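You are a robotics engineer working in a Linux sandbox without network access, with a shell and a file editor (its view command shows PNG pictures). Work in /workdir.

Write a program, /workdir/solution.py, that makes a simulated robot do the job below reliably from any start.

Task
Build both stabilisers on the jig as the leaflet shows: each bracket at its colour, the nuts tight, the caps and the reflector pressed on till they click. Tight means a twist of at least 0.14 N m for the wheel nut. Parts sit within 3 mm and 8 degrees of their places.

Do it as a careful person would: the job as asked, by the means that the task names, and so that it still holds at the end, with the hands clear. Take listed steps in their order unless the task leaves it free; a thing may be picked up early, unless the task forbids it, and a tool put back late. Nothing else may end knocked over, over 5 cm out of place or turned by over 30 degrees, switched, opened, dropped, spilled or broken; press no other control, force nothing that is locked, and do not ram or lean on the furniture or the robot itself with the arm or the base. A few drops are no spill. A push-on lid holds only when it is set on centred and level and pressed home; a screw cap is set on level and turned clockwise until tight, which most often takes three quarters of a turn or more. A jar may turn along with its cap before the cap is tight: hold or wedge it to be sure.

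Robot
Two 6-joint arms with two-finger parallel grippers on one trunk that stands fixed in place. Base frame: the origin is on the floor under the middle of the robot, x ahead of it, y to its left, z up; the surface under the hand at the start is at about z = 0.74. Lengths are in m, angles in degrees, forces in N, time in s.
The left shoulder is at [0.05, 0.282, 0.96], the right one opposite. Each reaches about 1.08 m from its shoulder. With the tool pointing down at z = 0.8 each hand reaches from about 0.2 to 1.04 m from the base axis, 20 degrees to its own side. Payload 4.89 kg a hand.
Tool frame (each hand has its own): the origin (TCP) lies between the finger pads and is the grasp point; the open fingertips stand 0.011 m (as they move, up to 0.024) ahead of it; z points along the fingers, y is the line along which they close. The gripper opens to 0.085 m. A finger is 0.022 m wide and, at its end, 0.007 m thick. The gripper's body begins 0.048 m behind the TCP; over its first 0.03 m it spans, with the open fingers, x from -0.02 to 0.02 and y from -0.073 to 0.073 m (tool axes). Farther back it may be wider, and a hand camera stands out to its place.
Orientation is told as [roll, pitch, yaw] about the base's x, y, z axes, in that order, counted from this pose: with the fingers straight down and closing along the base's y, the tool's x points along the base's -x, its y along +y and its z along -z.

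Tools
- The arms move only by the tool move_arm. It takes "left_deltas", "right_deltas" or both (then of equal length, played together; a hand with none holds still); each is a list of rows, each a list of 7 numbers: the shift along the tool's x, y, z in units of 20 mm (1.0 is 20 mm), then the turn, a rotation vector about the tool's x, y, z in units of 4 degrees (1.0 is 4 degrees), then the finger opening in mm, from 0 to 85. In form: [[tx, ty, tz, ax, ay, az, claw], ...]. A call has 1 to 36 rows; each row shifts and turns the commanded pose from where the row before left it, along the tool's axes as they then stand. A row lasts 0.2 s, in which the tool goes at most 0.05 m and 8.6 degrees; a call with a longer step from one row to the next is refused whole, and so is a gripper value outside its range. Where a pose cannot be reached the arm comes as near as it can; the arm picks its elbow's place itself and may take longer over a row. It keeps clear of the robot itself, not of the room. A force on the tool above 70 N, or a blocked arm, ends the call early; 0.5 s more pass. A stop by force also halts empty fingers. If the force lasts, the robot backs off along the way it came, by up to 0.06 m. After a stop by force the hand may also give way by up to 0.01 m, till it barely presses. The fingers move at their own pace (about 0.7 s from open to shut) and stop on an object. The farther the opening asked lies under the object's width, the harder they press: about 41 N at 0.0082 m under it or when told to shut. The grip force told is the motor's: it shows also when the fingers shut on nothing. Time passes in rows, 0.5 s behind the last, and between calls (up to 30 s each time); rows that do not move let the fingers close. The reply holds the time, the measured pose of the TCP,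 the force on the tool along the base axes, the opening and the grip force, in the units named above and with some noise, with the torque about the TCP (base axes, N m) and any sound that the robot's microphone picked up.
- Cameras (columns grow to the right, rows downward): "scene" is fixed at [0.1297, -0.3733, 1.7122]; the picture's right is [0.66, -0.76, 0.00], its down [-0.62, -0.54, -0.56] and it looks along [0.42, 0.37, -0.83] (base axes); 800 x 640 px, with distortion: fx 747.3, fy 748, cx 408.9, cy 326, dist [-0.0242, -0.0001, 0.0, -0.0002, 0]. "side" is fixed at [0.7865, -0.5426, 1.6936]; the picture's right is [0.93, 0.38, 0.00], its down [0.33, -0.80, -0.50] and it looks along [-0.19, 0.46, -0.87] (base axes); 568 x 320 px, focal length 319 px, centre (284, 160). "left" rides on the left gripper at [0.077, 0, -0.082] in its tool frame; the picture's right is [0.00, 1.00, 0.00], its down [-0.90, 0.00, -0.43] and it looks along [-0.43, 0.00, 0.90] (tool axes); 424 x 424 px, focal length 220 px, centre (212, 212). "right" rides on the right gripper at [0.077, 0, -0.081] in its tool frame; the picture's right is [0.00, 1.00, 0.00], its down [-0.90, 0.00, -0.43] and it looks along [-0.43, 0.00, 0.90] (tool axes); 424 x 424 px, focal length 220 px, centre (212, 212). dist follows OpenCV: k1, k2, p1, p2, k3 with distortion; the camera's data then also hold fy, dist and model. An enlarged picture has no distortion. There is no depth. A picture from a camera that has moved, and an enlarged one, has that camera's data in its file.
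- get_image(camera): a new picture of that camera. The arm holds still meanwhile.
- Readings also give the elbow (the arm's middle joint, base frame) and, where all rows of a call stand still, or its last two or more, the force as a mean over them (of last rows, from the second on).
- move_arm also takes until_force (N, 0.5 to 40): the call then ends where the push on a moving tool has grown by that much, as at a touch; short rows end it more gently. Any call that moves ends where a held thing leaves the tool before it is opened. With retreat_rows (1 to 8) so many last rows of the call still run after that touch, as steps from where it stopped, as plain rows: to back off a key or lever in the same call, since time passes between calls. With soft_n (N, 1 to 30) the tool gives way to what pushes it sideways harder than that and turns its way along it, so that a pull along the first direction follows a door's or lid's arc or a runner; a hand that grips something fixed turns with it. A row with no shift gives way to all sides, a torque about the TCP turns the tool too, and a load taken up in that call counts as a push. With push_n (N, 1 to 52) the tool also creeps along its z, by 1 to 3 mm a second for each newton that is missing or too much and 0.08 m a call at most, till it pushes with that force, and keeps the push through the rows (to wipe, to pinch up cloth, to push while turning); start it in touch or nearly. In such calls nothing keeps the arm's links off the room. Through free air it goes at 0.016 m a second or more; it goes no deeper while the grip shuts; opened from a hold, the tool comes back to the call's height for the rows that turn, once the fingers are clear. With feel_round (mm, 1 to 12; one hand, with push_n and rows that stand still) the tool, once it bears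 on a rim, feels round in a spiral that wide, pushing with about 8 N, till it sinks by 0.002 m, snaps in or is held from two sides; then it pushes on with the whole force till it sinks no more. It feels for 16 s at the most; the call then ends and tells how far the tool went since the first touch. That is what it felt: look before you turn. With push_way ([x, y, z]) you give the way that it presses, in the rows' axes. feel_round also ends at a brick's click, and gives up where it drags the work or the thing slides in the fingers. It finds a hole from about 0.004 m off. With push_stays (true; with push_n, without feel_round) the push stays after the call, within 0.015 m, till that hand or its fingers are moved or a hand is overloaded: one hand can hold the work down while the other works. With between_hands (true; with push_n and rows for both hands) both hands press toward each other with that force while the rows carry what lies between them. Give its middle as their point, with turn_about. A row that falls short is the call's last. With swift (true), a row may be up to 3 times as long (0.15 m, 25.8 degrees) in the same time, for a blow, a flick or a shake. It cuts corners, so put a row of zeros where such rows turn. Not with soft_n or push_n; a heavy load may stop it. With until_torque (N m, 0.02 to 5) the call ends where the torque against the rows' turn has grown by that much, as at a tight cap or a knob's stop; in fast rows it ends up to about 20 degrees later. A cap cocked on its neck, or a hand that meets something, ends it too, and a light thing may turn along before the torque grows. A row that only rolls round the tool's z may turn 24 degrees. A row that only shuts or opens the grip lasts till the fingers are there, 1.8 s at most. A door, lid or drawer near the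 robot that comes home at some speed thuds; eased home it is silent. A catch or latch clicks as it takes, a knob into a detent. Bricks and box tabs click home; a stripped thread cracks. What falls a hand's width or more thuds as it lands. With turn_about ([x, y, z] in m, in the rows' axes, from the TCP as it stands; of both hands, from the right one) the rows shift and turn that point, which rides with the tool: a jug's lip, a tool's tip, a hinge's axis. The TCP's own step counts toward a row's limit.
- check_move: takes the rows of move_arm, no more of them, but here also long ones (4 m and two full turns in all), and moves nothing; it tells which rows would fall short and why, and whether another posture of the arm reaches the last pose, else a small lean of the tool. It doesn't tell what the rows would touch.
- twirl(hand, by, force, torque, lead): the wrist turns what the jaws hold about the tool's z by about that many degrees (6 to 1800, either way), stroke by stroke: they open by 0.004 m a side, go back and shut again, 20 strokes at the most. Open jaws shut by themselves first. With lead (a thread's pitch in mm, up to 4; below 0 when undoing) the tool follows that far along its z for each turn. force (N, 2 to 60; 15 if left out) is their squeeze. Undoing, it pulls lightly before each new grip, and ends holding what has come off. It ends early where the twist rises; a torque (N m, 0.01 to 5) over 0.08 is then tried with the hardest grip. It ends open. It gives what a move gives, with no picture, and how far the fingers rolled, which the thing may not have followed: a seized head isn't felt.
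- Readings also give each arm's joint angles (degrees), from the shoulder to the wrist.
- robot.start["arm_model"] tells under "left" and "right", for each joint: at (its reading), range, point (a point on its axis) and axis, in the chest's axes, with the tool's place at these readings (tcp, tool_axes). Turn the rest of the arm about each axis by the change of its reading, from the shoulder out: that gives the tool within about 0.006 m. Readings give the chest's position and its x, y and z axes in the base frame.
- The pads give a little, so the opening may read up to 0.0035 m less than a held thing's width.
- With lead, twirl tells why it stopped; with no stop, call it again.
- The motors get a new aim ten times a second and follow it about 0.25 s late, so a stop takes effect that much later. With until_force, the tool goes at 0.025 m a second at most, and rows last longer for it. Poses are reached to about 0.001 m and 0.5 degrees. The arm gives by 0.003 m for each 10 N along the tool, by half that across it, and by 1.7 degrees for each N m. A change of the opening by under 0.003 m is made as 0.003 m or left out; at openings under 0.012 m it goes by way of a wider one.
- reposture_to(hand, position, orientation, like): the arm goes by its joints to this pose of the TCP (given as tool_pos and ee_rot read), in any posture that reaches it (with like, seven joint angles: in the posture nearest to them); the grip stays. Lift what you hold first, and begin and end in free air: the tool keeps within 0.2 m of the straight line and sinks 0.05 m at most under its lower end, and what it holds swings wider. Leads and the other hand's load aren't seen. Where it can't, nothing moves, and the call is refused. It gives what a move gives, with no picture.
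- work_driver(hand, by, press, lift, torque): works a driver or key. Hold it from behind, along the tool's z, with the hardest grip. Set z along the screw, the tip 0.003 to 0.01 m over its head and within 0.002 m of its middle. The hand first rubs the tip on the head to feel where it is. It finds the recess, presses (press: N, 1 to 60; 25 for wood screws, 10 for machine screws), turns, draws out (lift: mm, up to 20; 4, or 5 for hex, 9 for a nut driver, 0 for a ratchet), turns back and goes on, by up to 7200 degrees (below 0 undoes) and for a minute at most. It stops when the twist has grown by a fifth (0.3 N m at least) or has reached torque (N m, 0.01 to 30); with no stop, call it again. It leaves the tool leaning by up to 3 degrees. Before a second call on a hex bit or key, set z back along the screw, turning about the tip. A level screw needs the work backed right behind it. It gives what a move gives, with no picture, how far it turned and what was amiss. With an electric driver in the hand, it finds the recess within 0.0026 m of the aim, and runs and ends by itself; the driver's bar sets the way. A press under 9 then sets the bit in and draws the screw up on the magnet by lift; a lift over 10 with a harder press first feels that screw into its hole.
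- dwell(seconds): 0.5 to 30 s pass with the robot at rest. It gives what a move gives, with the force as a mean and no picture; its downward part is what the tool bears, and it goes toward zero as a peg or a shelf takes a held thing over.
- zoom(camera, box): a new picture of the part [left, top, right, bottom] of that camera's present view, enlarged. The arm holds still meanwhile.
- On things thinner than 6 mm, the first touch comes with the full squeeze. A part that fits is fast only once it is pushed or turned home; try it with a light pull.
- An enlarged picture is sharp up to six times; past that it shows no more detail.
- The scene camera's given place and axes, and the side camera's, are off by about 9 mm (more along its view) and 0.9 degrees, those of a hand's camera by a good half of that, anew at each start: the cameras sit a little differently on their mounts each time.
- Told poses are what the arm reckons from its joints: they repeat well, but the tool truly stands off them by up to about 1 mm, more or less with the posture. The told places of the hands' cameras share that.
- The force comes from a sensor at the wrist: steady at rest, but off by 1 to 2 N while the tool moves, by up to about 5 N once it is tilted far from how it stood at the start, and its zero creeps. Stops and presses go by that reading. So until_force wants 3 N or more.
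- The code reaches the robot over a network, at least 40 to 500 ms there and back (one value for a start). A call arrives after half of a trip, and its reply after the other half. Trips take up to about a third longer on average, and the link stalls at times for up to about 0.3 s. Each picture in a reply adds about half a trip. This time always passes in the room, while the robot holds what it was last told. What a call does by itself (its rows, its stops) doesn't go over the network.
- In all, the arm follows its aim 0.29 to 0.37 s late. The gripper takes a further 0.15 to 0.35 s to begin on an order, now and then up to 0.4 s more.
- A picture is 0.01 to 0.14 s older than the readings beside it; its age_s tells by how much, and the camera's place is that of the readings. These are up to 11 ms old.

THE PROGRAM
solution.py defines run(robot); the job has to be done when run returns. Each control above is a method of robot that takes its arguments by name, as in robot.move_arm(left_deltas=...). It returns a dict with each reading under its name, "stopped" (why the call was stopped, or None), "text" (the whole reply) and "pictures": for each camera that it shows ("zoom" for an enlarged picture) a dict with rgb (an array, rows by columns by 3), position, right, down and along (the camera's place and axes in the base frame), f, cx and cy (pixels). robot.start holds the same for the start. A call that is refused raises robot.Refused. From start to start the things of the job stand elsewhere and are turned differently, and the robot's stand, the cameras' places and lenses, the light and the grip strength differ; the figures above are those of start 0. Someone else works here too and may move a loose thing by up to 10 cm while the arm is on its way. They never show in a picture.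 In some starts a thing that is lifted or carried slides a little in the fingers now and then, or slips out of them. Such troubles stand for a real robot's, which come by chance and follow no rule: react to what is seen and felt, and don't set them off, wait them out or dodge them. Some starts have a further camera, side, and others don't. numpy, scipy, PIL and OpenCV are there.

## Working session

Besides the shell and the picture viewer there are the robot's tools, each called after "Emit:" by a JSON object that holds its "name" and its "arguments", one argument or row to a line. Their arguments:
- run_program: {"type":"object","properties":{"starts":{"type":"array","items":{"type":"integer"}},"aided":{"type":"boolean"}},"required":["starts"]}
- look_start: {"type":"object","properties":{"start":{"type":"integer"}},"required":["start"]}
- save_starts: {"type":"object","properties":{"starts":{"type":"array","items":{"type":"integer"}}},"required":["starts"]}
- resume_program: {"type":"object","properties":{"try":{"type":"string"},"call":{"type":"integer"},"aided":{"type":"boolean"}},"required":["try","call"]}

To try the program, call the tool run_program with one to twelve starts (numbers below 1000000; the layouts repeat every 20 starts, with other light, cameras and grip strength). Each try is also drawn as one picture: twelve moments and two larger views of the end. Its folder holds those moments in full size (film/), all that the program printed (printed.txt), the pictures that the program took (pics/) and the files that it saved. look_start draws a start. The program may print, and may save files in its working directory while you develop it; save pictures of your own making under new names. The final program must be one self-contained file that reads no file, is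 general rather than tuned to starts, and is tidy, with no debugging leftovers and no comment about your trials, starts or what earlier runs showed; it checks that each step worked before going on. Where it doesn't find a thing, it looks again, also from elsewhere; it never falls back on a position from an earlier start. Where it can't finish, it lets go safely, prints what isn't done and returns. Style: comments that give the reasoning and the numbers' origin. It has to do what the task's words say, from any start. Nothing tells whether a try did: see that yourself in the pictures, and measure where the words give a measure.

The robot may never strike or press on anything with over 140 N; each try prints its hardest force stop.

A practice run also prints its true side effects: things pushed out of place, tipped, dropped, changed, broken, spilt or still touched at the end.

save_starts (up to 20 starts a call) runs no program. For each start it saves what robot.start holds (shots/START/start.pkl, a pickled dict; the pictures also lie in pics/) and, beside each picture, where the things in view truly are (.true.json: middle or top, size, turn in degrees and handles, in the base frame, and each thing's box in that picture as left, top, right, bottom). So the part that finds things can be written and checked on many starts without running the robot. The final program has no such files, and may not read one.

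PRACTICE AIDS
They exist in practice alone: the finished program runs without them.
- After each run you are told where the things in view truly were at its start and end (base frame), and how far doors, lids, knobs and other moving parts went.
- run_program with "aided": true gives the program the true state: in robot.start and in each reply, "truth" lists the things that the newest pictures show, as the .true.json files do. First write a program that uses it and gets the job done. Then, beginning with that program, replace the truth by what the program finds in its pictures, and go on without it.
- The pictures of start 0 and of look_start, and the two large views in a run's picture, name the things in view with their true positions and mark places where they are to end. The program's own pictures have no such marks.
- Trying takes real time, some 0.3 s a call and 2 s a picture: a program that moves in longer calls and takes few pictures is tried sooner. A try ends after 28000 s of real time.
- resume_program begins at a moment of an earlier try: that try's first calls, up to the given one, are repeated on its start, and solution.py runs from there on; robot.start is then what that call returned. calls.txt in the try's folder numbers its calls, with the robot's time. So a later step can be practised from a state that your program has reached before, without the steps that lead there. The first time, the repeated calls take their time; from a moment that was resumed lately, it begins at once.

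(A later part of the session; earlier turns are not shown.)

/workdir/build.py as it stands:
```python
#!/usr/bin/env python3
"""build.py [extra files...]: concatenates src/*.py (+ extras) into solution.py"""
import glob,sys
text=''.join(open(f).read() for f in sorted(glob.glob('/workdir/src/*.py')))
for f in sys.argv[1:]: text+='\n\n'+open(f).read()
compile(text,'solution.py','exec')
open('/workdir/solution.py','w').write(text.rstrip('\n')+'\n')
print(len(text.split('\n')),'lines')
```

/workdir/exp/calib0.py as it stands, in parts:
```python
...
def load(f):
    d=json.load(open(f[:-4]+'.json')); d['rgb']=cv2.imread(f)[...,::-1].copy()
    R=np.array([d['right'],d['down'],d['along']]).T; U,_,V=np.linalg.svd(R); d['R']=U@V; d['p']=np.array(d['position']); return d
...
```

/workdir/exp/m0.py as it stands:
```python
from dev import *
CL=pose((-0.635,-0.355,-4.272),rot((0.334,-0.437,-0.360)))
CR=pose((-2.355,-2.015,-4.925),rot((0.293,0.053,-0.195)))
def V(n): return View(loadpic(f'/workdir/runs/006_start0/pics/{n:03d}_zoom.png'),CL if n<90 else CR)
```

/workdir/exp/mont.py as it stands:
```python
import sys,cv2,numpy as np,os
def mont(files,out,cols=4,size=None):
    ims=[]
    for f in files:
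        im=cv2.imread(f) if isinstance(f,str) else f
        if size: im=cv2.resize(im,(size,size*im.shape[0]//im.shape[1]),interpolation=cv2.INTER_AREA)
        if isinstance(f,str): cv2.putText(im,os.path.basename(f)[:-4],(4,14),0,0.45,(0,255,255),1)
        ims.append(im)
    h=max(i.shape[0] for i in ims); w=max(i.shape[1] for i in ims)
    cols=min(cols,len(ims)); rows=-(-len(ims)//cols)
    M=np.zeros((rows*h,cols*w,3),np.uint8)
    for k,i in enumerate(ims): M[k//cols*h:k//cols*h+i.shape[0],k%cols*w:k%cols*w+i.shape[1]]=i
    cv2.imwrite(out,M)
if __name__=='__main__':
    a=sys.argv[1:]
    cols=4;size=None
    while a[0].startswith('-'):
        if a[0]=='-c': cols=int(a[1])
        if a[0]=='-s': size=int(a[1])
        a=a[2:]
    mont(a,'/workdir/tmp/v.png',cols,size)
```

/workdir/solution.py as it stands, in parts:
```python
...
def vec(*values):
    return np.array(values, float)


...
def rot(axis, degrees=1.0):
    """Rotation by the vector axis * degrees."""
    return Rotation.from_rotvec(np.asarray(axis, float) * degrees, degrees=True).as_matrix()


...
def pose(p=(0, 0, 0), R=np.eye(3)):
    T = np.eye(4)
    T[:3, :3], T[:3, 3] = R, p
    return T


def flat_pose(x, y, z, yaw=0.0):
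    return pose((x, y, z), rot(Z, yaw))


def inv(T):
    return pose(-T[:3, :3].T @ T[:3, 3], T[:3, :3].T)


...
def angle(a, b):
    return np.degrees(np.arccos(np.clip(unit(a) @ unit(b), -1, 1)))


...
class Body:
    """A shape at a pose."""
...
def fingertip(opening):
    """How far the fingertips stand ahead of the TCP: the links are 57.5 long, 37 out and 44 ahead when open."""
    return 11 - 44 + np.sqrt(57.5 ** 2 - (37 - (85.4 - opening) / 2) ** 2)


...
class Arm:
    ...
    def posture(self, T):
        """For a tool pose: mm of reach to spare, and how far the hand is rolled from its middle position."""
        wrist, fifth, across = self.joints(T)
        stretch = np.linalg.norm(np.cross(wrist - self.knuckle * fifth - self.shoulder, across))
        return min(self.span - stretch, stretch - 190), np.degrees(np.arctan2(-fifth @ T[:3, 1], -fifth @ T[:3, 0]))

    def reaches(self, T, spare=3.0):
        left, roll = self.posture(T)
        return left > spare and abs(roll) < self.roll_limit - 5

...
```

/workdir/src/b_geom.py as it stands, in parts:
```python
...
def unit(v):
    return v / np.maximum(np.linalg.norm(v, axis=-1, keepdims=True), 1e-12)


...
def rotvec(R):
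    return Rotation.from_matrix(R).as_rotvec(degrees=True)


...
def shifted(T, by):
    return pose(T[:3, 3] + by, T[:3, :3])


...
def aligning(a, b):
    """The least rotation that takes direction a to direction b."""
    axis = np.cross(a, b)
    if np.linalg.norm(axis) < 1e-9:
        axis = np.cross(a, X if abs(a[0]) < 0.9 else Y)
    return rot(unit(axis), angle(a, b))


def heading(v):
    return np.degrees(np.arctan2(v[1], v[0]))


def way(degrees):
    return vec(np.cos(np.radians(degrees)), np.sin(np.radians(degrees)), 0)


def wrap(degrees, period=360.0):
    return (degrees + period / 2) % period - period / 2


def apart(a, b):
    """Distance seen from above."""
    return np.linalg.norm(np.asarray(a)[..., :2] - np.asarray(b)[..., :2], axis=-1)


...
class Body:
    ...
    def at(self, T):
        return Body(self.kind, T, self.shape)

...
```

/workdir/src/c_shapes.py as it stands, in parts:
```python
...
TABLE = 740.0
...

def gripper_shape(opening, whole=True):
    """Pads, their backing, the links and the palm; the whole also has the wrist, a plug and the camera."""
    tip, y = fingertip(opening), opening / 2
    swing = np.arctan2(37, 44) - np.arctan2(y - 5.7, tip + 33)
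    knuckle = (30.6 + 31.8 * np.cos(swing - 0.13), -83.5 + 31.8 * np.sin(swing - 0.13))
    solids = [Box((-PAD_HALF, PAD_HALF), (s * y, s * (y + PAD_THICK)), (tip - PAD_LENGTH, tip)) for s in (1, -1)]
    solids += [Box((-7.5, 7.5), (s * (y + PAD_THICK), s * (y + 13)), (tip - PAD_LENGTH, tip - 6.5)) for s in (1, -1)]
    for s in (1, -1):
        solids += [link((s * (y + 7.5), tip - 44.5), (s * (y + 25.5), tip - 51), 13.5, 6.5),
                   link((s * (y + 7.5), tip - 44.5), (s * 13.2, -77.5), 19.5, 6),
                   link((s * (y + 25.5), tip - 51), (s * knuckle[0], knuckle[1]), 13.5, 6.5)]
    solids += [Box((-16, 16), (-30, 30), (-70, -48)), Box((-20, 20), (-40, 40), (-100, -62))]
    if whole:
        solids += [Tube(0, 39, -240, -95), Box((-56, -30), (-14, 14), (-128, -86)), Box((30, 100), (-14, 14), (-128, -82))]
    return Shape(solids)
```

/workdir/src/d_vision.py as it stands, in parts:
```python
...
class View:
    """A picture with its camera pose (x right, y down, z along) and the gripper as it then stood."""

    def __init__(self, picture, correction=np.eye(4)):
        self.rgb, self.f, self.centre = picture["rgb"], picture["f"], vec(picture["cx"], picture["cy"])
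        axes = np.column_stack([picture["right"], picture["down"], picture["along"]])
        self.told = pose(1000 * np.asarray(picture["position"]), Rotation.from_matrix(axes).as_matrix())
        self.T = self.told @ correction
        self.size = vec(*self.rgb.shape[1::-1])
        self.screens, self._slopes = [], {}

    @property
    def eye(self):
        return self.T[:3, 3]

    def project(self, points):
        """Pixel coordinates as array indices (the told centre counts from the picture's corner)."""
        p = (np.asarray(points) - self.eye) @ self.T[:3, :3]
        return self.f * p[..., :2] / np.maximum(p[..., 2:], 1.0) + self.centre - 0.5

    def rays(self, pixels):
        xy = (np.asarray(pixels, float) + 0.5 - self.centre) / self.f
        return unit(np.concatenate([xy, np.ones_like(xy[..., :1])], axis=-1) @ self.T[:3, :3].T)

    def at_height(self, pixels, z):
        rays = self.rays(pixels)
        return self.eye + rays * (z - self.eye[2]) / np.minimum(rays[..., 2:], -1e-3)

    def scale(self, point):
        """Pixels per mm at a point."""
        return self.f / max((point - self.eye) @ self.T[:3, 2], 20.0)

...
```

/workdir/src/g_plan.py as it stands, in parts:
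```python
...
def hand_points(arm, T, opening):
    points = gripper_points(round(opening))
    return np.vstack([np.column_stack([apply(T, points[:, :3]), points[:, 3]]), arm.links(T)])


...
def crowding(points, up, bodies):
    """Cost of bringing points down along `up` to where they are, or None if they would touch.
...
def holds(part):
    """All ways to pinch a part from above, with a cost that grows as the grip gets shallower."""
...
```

Emit:
{"name": "run_program", "arguments": {
  "starts": [0]
}}

```text
start 0: the program crashed; ended at 0 s after 0 calls; force stops 0; side effects: none; picture: runs/009_start0/film.png
truly, at the start (base frame, m): wheel bolt middle [0.492, 0.188, 0.785], turned -99.0 degrees; green-banded bracket middle [0.628, 0.268, 0.77], turned 173.0 degrees; thick spacer middle [0.416, 0.317, 0.75], turned -104.0 degrees; wheel washer middle [0.507, 0.286, 0.759], turned -99.0 degrees; brass bush middle [0.474, 0.043, 0.755], turned -42.0 degrees; stabiliser wheel middle [0.75, 0.411, 0.755], turned 80.0 degrees; wheel washer middle [0.441, 0.195, 0.759], turned -99.0 degrees; wheel bolt middle [0.574, -0.15, 0.785], turned -93.0 degrees; red-banded bracket middle [0.65, -0.193, 0.77], turned -1.0 degrees; thick spacer middle [0.701, -0.132, 0.746], turned 102.0 degrees; wheel washer middle [0.568, -0.25, 0.759], turned -93.0 degrees; brass bush middle [0.603, 0.046, 0.763], turned 121.0 degrees; stabiliser wheel middle [0.818, -0.268, 0.755], turned 33.0 degrees; wheel washer middle [0.522, -0.147, 0.759], turned -93.0 degrees; wheel nut middle [0.448, 0.245, 0.763], turned -99.0 degrees; hub cap middle [0.366, 0.397, 0.754], turned -148.0 degrees
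truly, at the end (base frame, m): wheel bolt middle [0.492, 0.188, 0.785], turned -99.0 degrees; green-banded bracket middle [0.628, 0.268, 0.77], turned 173.0 degrees; thick spacer middle [0.416, 0.317, 0.75], turned -104.0 degrees; wheel washer middle [0.507, 0.286, 0.759], turned -99.0 degrees; brass bush middle [0.474, 0.043, 0.755], turned -42.0 degrees; stabiliser wheel middle [0.75, 0.411, 0.755], turned 80.0 degrees; wheel washer middle [0.441, 0.195, 0.759], turned -99.0 degrees; wheel bolt middle [0.574, -0.15, 0.785], turned -93.0 degrees; red-banded bracket middle [0.65, -0.193, 0.77], turned -1.0 degrees; thick spacer middle [0.701, -0.132, 0.746], turned 102.0 degrees; wheel washer middle [0.568, -0.25, 0.759], turned -93.0 degrees; brass bush middle [0.603, 0.046, 0.763], turned 121.0 degrees; stabiliser wheel middle [0.818, -0.268, 0.755], turned 33.0 degrees; wheel washer middle [0.522, -0.147, 0.759], turned -93.0 degrees; wheel nut middle [0.448, 0.245, 0.763], turned -99.0 degrees; hub cap middle [0.366, 0.397, 0.754], turned -148.0 degrees
Traceback (most recent call last):
  File "solution.py", line 842, in run
    hs=sorted(holds(b),key=lambda h:h.cost+abs(a.posture(h.T)[1])/200+angle(h.T[:3,2],-b.axis)/30)
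  File "solution.py", line 814, in holds
    for pitch in pitches + [square] * (abs(square) < 50):
                           ~~~~~~~~~^~~~~~~~~~~~~~~~~~~~
TypeError: can't multiply sequence by non-int of type 'numpy.bool'
```

```bash
cd /workdir; cat $(ls -d runs/* | tail -1)/log.txt
```

```text
(no output)
```

```bash
cd /workdir; sed -i 's/pitches + \[square\] \* (abs(square) < 50):/pitches + ([square] if abs(square) < 50 else []):/' src/g_plan.py; python3 build.py exp/t2.py; python3 -m pyflakes solution.py 2>&1 | head -3; python3 - <<'E'
import sys,time; sys.path.insert(0,'exp')
from dev import *
import pickle
class Rb: pass
rb=Rb(); rb.start=pickle.load(open('shots/0/start.pkl','rb')); a=Arm(rb,'right')
n=rot((28.4,-1.6,0)); refl=Body('reflector',pose(vec(543.5,-337.6,754.4)-9*n[:,2],n))
other=[Body('right board',flat_pose(574,-150,740,-93)),Body('jig',flat_pose(695.7,39.2,740)),Body('red bracket',flat_pose(650+71,-193,788,-1))]
for b in (refl,Body('spacer',flat_pose(701,-132,740)),Body('washer',flat_pose(507,286,758)),Body('wheel',flat_pose(750,-311,740))):
    t=time.time(); hs=sorted(holds(b),key=lambda h:h.cost+abs(a.posture(h.T)[1])/200+angle(h.T[:3,2],-b.axis)/30); t1=time.time()
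    i,h=next((i,h) for i,h in enumerate(hs) if a.reaches(h.T) and crowding(hand_points(a,h.T,h.width+10),h.up,other+[b]) is not None)
    K=inv(h.T)@b.T
    print(b.kind,len(hs),i,round(h.cost,2),K[:3,3]-fingertip(h.width)*Z,K[:3,2],round(t1-t,2),round(time.time()-t1,2))
E
```

```text
856 lines
python3.13: No module named pyflakes
reflector 2066 3 0.2 [ 1.64 -0.   -1.04] [-0.15 -0.   -0.99] 0.19 0.01
spacer 2256 104 0.88 [0.  0.  1.5] [ 0.  0. -1.] 0.21 0.09
washer 888 0 0.0 [ 0.  0. -3.] [ 0.  0. -1.] 0.1 0.0
wheel 912 0 0.36 [ 0.   0.  22.6] [ 0.  0. -1.] 0.09 0.0
```

Emit:
{"name": "run_program", "arguments": {
  "starts": [0]
}}

```text
start 0: the program ran to its end; ended at 176 s after 89 calls; force stops 0; side effects: none; picture: runs/010_start0/film.png
truly, at the start (base frame, m): wheel bolt middle [0.492, 0.188, 0.785], turned -99.0 degrees; green-banded bracket middle [0.628, 0.268, 0.77], turned 173.0 degrees; thick spacer middle [0.416, 0.317, 0.75], turned -104.0 degrees; wheel washer middle [0.507, 0.286, 0.759], turned -99.0 degrees; brass bush middle [0.474, 0.043, 0.755], turned -42.0 degrees; stabiliser wheel middle [0.75, 0.411, 0.755], turned 80.0 degrees; wheel washer middle [0.441, 0.195, 0.759], turned -99.0 degrees; wheel bolt middle [0.574, -0.15, 0.785], turned -93.0 degrees; red-banded bracket middle [0.65, -0.193, 0.77], turned -1.0 degrees; thick spacer middle [0.701, -0.132, 0.746], turned 102.0 degrees; wheel washer middle [0.568, -0.25, 0.759], turned -93.0 degrees; brass bush middle [0.603, 0.046, 0.763], turned 121.0 degrees; stabiliser wheel middle [0.818, -0.268, 0.755], turned 33.0 degrees; wheel washer middle [0.522, -0.147, 0.759], turned -93.0 degrees; wheel nut middle [0.448, 0.245, 0.763], turned -99.0 degrees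; hub cap middle [0.366, 0.397, 0.754], turned -148.0 degrees
truly, at the end (base frame, m): wheel bolt middle [0.492, 0.188, 0.785], turned -99.0 degrees; green-banded bracket middle [0.628, 0.268, 0.77], turned 173.0 degrees; thick spacer middle [0.416, 0.317, 0.75], turned -104.0 degrees; wheel washer middle [0.507, 0.286, 0.759], turned -99.0 degrees; brass bush middle [0.474, 0.043, 0.755], turned -42.0 degrees; stabiliser wheel middle [0.751, 0.409, 0.755], turned 80.0 degrees; wheel washer middle [0.441, 0.195, 0.759], turned -99.0 degrees; wheel bolt middle [0.573, -0.15, 0.785], turned -94.0 degrees; red-banded bracket middle [0.668, -0.187, 0.761], turned -156.0 degrees; thick spacer middle [0.701, -0.133, 0.746], turned 102.0 degrees; wheel washer middle [0.566, -0.25, 0.759], turned -94.0 degrees; brass bush middle [0.603, 0.046, 0.763], turned 121.0 degrees; stabiliser wheel middle [0.818, -0.268, 0.755], turned 33.0 degrees; wheel washer middle [0.521, -0.146, 0.759], turned -94.0 degrees; wheel nut middle [0.448, 0.245, 0.763], turned -99.0 degrees; hub cap middle [0.366, 0.397, 0.754], turned -148.0 degrees
```

```bash
cd /workdir; cat $(ls -d runs/* | tail -1)/log.txt
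```

```text
reflector 0.2004021497999376 [[  -0.      1.      0.03  543.13]
 [   0.94   -0.01    0.34 -342.57]
 [   0.34    0.03   -0.94  767.09]
 [   0.      0.      0.      1.  ]]
seen [ 543.66 -333.15  746.43] 0.7479135498418127
down 8.5 [ 543.2 -342.8  767.1] F [-0.3  1.1  0.6] w 41.9 0.1 None []
grip 10.0 [ 543.3 -342.7  768. ] F [-0.3  0.8  3.5] w 31.7 18.6 None []
    at once 10.0 [ 1.04  0.3  23.84] [ 0.54 -0.23 -0.08] 0.75 31.7 18.6 None
    lifted 11.2 [ 1.05  0.27 23.92] [-0.41 -0.64  0.05] 0.78 31.7 18.9 None
    dwell 17.2 [ 0.99  0.59 24.38] [ 0.11  0.16 -0.02] 0.78 31.7 18.7 None
    dwell 23.1 [ 0.89  0.64 24.5 ] [-0.19 -0.07  0.02] 0.77 31.7 18.7 None
    moved 28.1 [ 0.32  0.4  24.29] [-0.28 -0.08  0.04] 0.77 31.7 18.4 None
    moved 33.2 [ 0.56  0.51 24.66] [ 0.15 -0.07 -0.02] 0.76 31.7 18.6 None
    moved 38.3 [ 0.49  0.73 24.59] [ 0.12  0.08 -0.02] 0.77 31.7 18.7 None
back 40.4 [ 542.9 -343.   768. ] F [-0.2  0.8  0.7] w 31.7 18.7 None []
spacer 0.8800000000000001 [[  -0.71   -0.71    0.    701.  ]
 [  -0.71    0.71    0.   -132.  ]
 [   0.      0.     -1.    765.84]
 [   0.      0.      0.      1.  ]]
seen [ 700.76 -132.78  739.98] 0.6624032097410092
down 53.1 [ 701.5 -132.2  768.8] F [ 0.  -0.4  6. ] w 29.7 0.5 None []
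grip 54.5 [ 701.3 -132.2  768.7] F [0.7 1.2 6.6] w 20.1 40.8 None []
    at once 54.5 [ 0.44 -0.3  29.24] [-0.29  1.13  0.01] 0.64 20.1 40.8 None
    lifted 55.8 [ 0.33 -0.07 29.69] [-0.14 -0.19  0.  ] 0.81 20.1 40.5 None
    dwell 61.7 [ 0.4   0.03 29.86] [-0.07 -0.    0.  ] 0.81 20.1 41.2 None
    dwell 67.6 [ 0.38  0.04 29.9 ] [ 0.04  0.03 -0.  ] 0.82 20.1 41.0 None
    moved 72.7 [ 0.7  -0.34 30.47] [-0.14 -0.06  0.  ] 0.76 20.1 40.6 None
    moved 77.8 [-0.    0.03 29.86] [0.   0.04 0.  ] 0.81 20.1 40.7 None
    moved 82.9 [-0.09  0.06 29.88] [-0.   -0.05 -0.  ] 0.8 20.1 41.1 None
back 84.9 [ 701.4 -133.   768.4] F [0.5 0.2 3.8] w 20.1 40.9 None []
washer 0.0 [[ -1.    0.    0.  507. ]
 [  0.    1.    0.  286. ]
 [  0.    0.   -1.  778.9]
 [  0.    0.    0.    1. ]]
seen [508.39 285.75 758.02] 0.7182049746566851
down 97.6 [507.6 286.  778.9] F [0.  1.5 0.8] w 38.0 0.1 None []
grip 99.0 [508.3 286.6 779.3] F [0.5 1.  0.8] w 27.7 40.0 None []
    at once 99.0 [-0.23 -0.68 21.57] [ 0.06  1.68 -0.  ] 0.64 27.7 40.0 None
    lifted 100.3 [-0.04 -0.72 21.76] [ 0.09 -1.24 -0.  ] 0.69 27.7 41.1 None
    dwell 106.2 [ 0.07 -0.74 21.87] [ 0.26 -0.96  0.  ] 0.69 27.7 39.9 None
    dwell 112.1 [-0.02 -0.75 21.8 ] [ 0.31 -1.4   0.01] 0.68 27.7 41.4 None
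    moved 118.1 [-0.39 -0.66 21.66] [ 0.35 -0.26  0.01] 0.68 27.7 40.8 None
    moved 124.1 [-0.27 -0.55 21.71] [0.3  0.15 0.01] 0.69 27.7 40.9 None
    moved 129.2 [-0.23 -0.68 21.76] [ 0.2  -0.25  0.01] 0.67 27.7 40.5 None
back 131.2 [508.3 286.  779.8] F [0.4 0.5 0.2] w 27.7 40.8 None []
wheel 0.36 [[ -0.97  -0.26   0.   750.  ]
 [ -0.26   0.97   0.   411.  ]
 [  0.     0.    -1.   786.17]
 [  0.     0.     0.     1.  ]]
seen [751.35 409.91 740.15] 0.7118507430256495
down 141.6 [751.8 410.  785.9] F [-0.2  0.4  0.4] w 42.2 0.0 None []
grip 143.2 [751.8 410.  786. ] F [-0.4  0.2  0.5] w 31.7 40.4 None []
    at once 143.2 [ 0.78 -0.86 45.74] [0.02 0.14 0.  ] 0.63 31.7 40.4 None
    lifted 144.4 [ 0.34 -0.98 45.74] [-0.13 -0.04  0.  ] 0.62 31.7 40.5 None
    dwell 150.4 [ 0.47 -1.05 45.71] [-0.04 -0.    0.  ] 0.63 31.7 40.9 None
    dwell 156.3 [ 0.48 -1.06 45.73] [0.04 0.01 0.  ] 0.63 31.7 40.5 None
    moved 161.4 [ 0.41 -0.55 46.11] [-0.03  0.05  0.  ] 0.63 31.7 40.8 None
    moved 166.4 [ 0.67 -0.85 45.98] [ 0.12 -0.07  0.  ] 0.63 31.7 40.8 None
    moved 171.5 [ 0.74 -0.9  46.52] [0.01 0.09 0.  ] 0.64 31.7 40.7 None
back 173.6 [751.8 409.5 786.8] F [ 0.   0.3 -0.7] w 31.7 40.6 None []
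```

```bash
cd /workdir; ls runs/010_start0/film; python3 exp/mont.py -c 3 -s 520 runs/010_start0/film/0[345]*.png
```

```text
00_0s.png
01_17s.png
02_33s.png
03_43s.png
04_55s.png
05_73s.png
06_83s.png
07_106s.png
08_118s.png
09_136s.png
10_166s.png
11_176s.png
```

View /workdir/tmp/v.png

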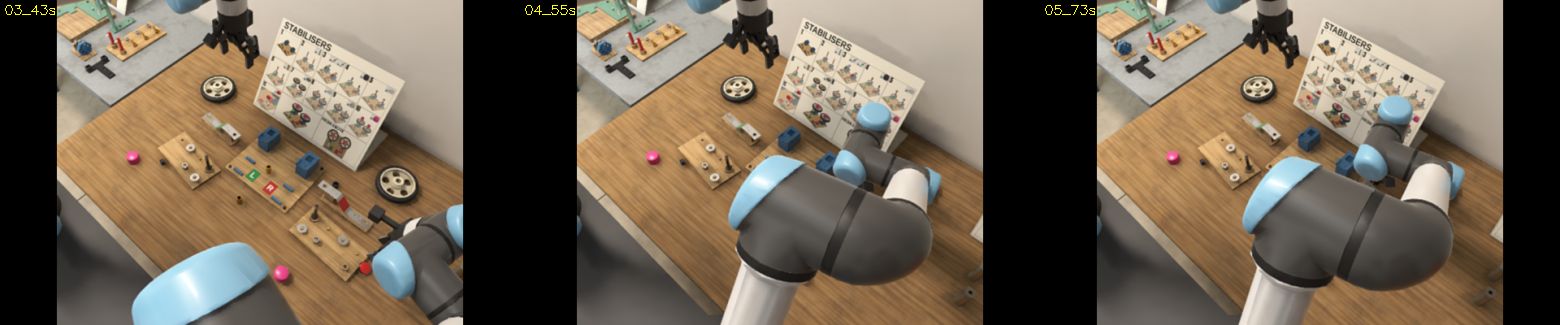

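```bash
cd /workdir
python3 - <<'E'
s=open('/workdir/src/d_vision.py').read()
old=s[s.index("    def __init__(self, picture, correction"):s.index("    @property\n    def eye")]
new='''    def __init__(self, T, f, centre, size, rgb=None):
        self.T, self.told, self.f, self.centre, self.size, self.rgb = T, T, f, centre, size, rgb
        self.screens, self._slopes = [], {}

    @classmethod
    def of(cls, picture):
        axes = Rotation.from_matrix(np.column_stack([picture["right"], picture["down"], picture["along"]]))
        return cls(pose(1000 * vec(*picture["position"]), axes.as_matrix()), picture["f"],
                   vec(picture["cx"], picture["cy"]), vec(*picture["rgb"].shape[1::-1]), picture["rgb"])

'''
open('/workdir/src/d_vision.py','w').write(s.replace(old,new))
E
cat > src/f_arm.py <<'E'

# ------------------------------------------------------------------------------------ an arm and its camera

DOWN = np.diag([-1.0, 1.0, -1.0])  # the tool's axes at roll, pitch and yaw 0
ROW_SHIFT, ROW_TURN, MAX_ROWS = 46.0, 8.2, 36  # a row may go 50 mm and 8.6 degrees


class Trouble(Exception):
    """A step went wrong; it calls for a new look and another go."""


def tool_pose(p, yaw=0.0, z_axis=-Z):
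    return pose(p, aligning(-Z, z_axis) @ rot(Z, yaw) @ DOWN)


def blend(A, B, share):
    return pose(A[:3, 3] + share * (B[:3, 3] - A[:3, 3]), A[:3, :3] @ rot(rotvec(A[:3, :3].T @ B[:3, :3]), share))


class Arm:
    def __init__(self, robot, name):
        self.robot, self.name, self.side = robot, name, 1 if name == "left" else -1
        self.read(robot.start)
        self.aim, self.aim_readings, self.claw = self.T, 4, round(min(self.opening, 85.0))
        self.part, self.in_hand, self.width = None, None, 0.0  # what it holds, its pose in the tool frame, its width
        self.lens = View.of(robot.start["pictures"][name])
        self.mount, self.correction = inv(self.T) @ self.lens.told, np.eye(4)
        # Link lengths of this six-joint arm, from the joint axes that the robot tells.
        model, chest = robot.start["arm_model"][name], 1000 * vec(*robot.start["chest position"])
        points, axes = 1000 * np.array(model["point"]) + chest, np.array(model["axis"])
        tcp = 1000 * vec(*model["tcp"]) + chest
        self.shoulder, self.roll_limit = points[0], model["range"][6][1]
        self.hand_length = np.linalg.norm(np.cross(points[5] - tcp, axes[5]))
        wrist = tcp - self.hand_length * self.T[:3, 2]
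        self.offset = (wrist - self.shoulder) @ axes[1]
        self.knuckle = np.linalg.norm(np.cross(wrist - points[4], axes[4]))
        self.span = sum(np.linalg.norm(np.cross(points[j] - points[i], axes[1])) for i, j in ((1, 3), (3, 4)))

    def read(self, reply):
        roll_pitch_yaw = Rotation.from_euler("xyz", reply[f"{self.name}_ee_rot"], degrees=True)
        self.T = pose(1000 * vec(*reply[f"{self.name}_tool_pos"]), roll_pitch_yaw.as_matrix() @ DOWN)
        self.force, self.squeeze = vec(*reply[f"{self.name}_wrist_force"]), reply[f"{self.name}_finger_force"]
        self.opening, self.reply = 1000 * reply[f"{self.name}_grip_width"], reply

    # Kinematics

    def bearing(self, wrist):
        """Heading of the plane in which the arm bends."""
        d = wrist - self.shoulder
        return heading(d) - np.degrees(np.arcsin(np.clip(self.offset / np.hypot(d[0], d[1]), -1, 1)))

    def joints(self, T):
        """For a tool pose: the wrist's middle, the fifth axis, and the axis about which the arm bends."""
        wrist = T[:3, 3] - self.hand_length * T[:3, 2]
        across = way(self.bearing(wrist) + 90)
        return wrist, unit(np.cross(T[:3, 2], across)), across

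    def posture(self, T):
        """For a tool pose: mm of reach to spare, and how far the hand is rolled from its middle position."""
        wrist, fifth, across = self.joints(T)
        stretch = np.linalg.norm(np.cross(wrist - self.knuckle * fifth - self.shoulder, across))
        return min(self.span - stretch, stretch - 190), np.degrees(np.arctan2(-fifth @ T[:3, 1], -fifth @ T[:3, 0]))

    def reaches(self, T, spare=3.0):
        left, roll = self.posture(T)
        return left > spare and abs(roll) < self.roll_limit - 5

    def strain(self, T):
        """Cost of a pose: a stretched arm is less exact, and a long roll takes time."""
        left, roll = self.posture(T)
        return (roll / 140) ** 2 + max(0, 1 - left / 50)

    def drawn_in(self, T):
        """The pose, pulled towards the shoulder as far as it takes to reach it."""
        for _ in range(40):
            if self.posture(T)[0] > 6 or apart(T[:3, 3], self.shoulder) < 500:
                break
            T = shifted(T, 8 * way(heading(self.shoulder - T[:3, 3])))
        return T

    def links(self, T):
        """Balls (x, y, z, radius) that hold the wrist joints; the forearm only rises from there."""
        wrist, fifth, across = self.joints(T)
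        knuckle = wrist - self.knuckle * fifth
        return np.insert([wrist + 25 * fifth, wrist, knuckle, knuckle - self.offset * across], 3, 62, axis=1)

    def between(self, A, B, step=ROW_SHIFT):
        """Poses one row apart from A to B.  The hand turns the way that the last joint allows."""
        ends = []
        for T in (A, B):
            lean = aligning(-Z, T[:3, 2])
            expected = self.bearing(T[:3, 3] - self.hand_length * T[:3, 2]) + self.posture(T)[1]
            ends.append([*T[:3, 3], *rotvec(lean), expected + wrap(heading(lean.T @ T[:3, 1]) - 90 - expected)])
        count = max(1, int(np.ceil(np.linalg.norm(B[:3, 3] - A[:3, 3]) / step)))
        while True:
            poses = [pose(e[:3], rot(e[3:6]) @ rot(Z, e[6]) @ DOWN) for e in np.linspace(*ends, count + 1)]
            turn = max(np.linalg.norm(rotvec(a[:3, :3].T @ b[:3, :3])) for a, b in zip(poses, poses[1:]))
            if turn <= ROW_TURN:
                return poses[1:]
            count = max(count + 1, int(count * min(turn / ROW_TURN, 10)))

    # Motion

    def play(self, poses, claw=None, **options):
        """Run through poses, one row each.  Returns why the arm was stopped, or None."""
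        self.claw = self.claw if claw is None else float(np.clip(claw, 0, 85))
        for first in range(0, len(poses), MAX_ROWS):
            rows = []
            for T in poses[first:first + MAX_ROWS]:
                step, self.aim = inv(self.aim) @ T, T
                rows.append([*map(float, step[:3, 3] / 20), *map(float, rotvec(step[:3, :3]) / 4), self.claw])
            self.read(self.robot.move_arm(**{f"{self.name}_deltas": rows}, **options))
            # Rows count from the commanded pose, which is not told.  After a stop or a creep it is
            # taken from the reading; as joints stick by some 0.5 mm, later readings are averaged in.
            if self.reply["stopped"] or "push_n" in options or np.linalg.norm(self.aim[:3, 3] - self.T[:3, 3]) > 12:
                self.aim, self.aim_readings = self.T, 0
            elif not options and self.aim_readings < 6 and np.linalg.norm(self.force) < 5:
                self.aim_readings += 1
                self.aim = blend(self.aim, self.T, 1 / self.aim_readings)
            if self.part and (self.opening < self.width - 3.5 or self.squeeze < 5):
                raise Trouble(f"the {self.part.kind} slipped out of the fingers")
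            if self.reply["stopped"]:
                break
        return self.reply["stopped"]

    def move(self, T, step=ROW_SHIFT, claw=None, **options):
        return self.play(self.between(self.aim, T, step), claw, **options)

    def feel(self, legs, force=5.0):
        """Go along legs of (shift, mm per row) until a touch.  A stop acts 0.25 s late, hence the short rows."""
        poses = [self.aim]
        for shift, step in legs:
            poses += self.between(poses[-1], shifted(poses[-1], shift), step)
        return self.play(poses[1:], until_force=force)

    def settle(self, T, within=0.2):
        """Bring the tool, as read, onto a pose: the joints stick, so the aim has to lead them a little."""
        for _ in range(3):
            miss = T[:3, 3] - self.T[:3, 3]
            if np.hypot(miss[0], miss[1]) < within:
                break
            self.play([shifted(self.aim, np.clip(miss, -1.5, 1.5))], until_force=8)

    def grip(self, claw):
        self.play([self.aim], claw)

    # Pictures

    def fingers(self, T):
        return Body("gripper", T, gripper_shape(round(self.opening), whole=False))

    def load(self, T):
        """What the hand holds, if anything, with the tool at T."""
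        return [self.part.at(T @ self.in_hand)] if self.part else []

    def preview(self, T):
        """The view that the camera would have with the tool at T."""
        view = View(T @ self.mount @ self.correction, self.lens.f, self.lens.centre, self.lens.size)
        view.screens = [self.fingers(T), *self.load(T)]
        return view

    def zoom(self, box):
        view = View.of(self.robot.zoom(camera=self.name, box=[float(b) for b in box])["pictures"]["zoom"])
        self.T = view.told @ inv(self.mount)  # newer than the last reading, after which the arm still settled
        view.T, view.screens = view.told @ self.correction, [self.fingers(self.T), *self.load(self.T)]
        return view

    def picture(self, points=None, margin=0.0):
        """A picture of everything in view, or enlarged (six times at most) to show points with a margin in mm."""
        view, size = self.preview(self.T), self.lens.size
        if points is None:
            return self.zoom([0, 0, *size])
        pixels = view.project(points)
        half = np.ptp(pixels, axis=0).max() / 2 + margin * view.scale(points.mean(axis=0))
        half = np.clip(half, size.min() / 12, size.min() / 2)
        middle = np.clip((pixels.min(axis=0) + pixels.max(axis=0)) / 2, half, size - half)
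        return self.zoom(np.clip([*(middle - half), *(middle + half)], 0, np.tile(size, 2)))

    def calibrate(self, views):
        """Find how the camera sits off its told place: rays to the same bit of texture must meet."""
        sift, features, pairs = cv2.SIFT_create(1200, contrastThreshold=0.012), [], []
        for view in views:
            keys, descriptors = sift.detectAndCompute(cv2.cvtColor(view.rgb, cv2.COLOR_RGB2GRAY), None)
            features.append((np.array([k.pt for k in keys]) - 0.25, descriptors))  # SIFT's doubling shifts by 1/4 pixel
        for (a, (pa, da)), (b, (pb, db)) in itertools.combinations(zip(views, features), 2):
            if min(len(pa), len(pb)) < 10 or np.linalg.norm(a.eye - b.eye) < 20:
                continue
            matches = [m for m, other in cv2.BFMatcher().knnMatch(da, db, k=2) if m.distance < 0.75 * other.distance]
            ua, ub = pa[[m.queryIdx for m in matches]], pb[[m.trainIdx for m in matches]]
            # Only texture near the table's height: that leaves out the fingers and wrong matches.
            near = apart(a.at_height(ua, TABLE + 5), b.at_height(ub, TABLE + 5)) < 22
            pairs.append((a, a.rays(ua[near]) @ a.T[:3, :3], b, b.rays(ub[near]) @ b.T[:3, :3]))

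        def misses(x):
            correction, out = pose(x[:3], rot(x[3:])), []
            for a, ra, b, rb in pairs:
                A, B = a.told @ correction, b.told @ correction
                out.append(np.cross(ra @ A[:3, :3].T, rb @ B[:3, :3].T) @ unit(B[:3, 3] - A[:3, 3]) * a.f)
            return np.concatenate([*out, x / vec(20, 20, 20, 2, 2, 2)])

        rough = least_squares(misses, np.zeros(6), loss="cauchy", f_scale=2.0)
        fit = least_squares(misses, rough.x, loss="cauchy", f_scale=0.3)
        self.correction = pose(fit.x[:3], rot(fit.x[3:]))
        for view in views:
            view.T = view.told @ self.correction
        return int((np.abs(fit.fun) < 0.5).sum())

E
sed -i 's/^def gripper_shape(opening, whole=True):/@functools.lru_cache(None)\ndef gripper_shape(opening, whole=True):/' src/c_shapes.py
sed -i 's/^def V(n): .*/def V(n):\n    v=View.of(loadpic(f"\/workdir\/runs\/006_start0\/pics\/{n:03d}_zoom.png")); v.T=v.told@(CL if n<90 else CR); return v/' exp/m0.py
```

```text
(no output)
```

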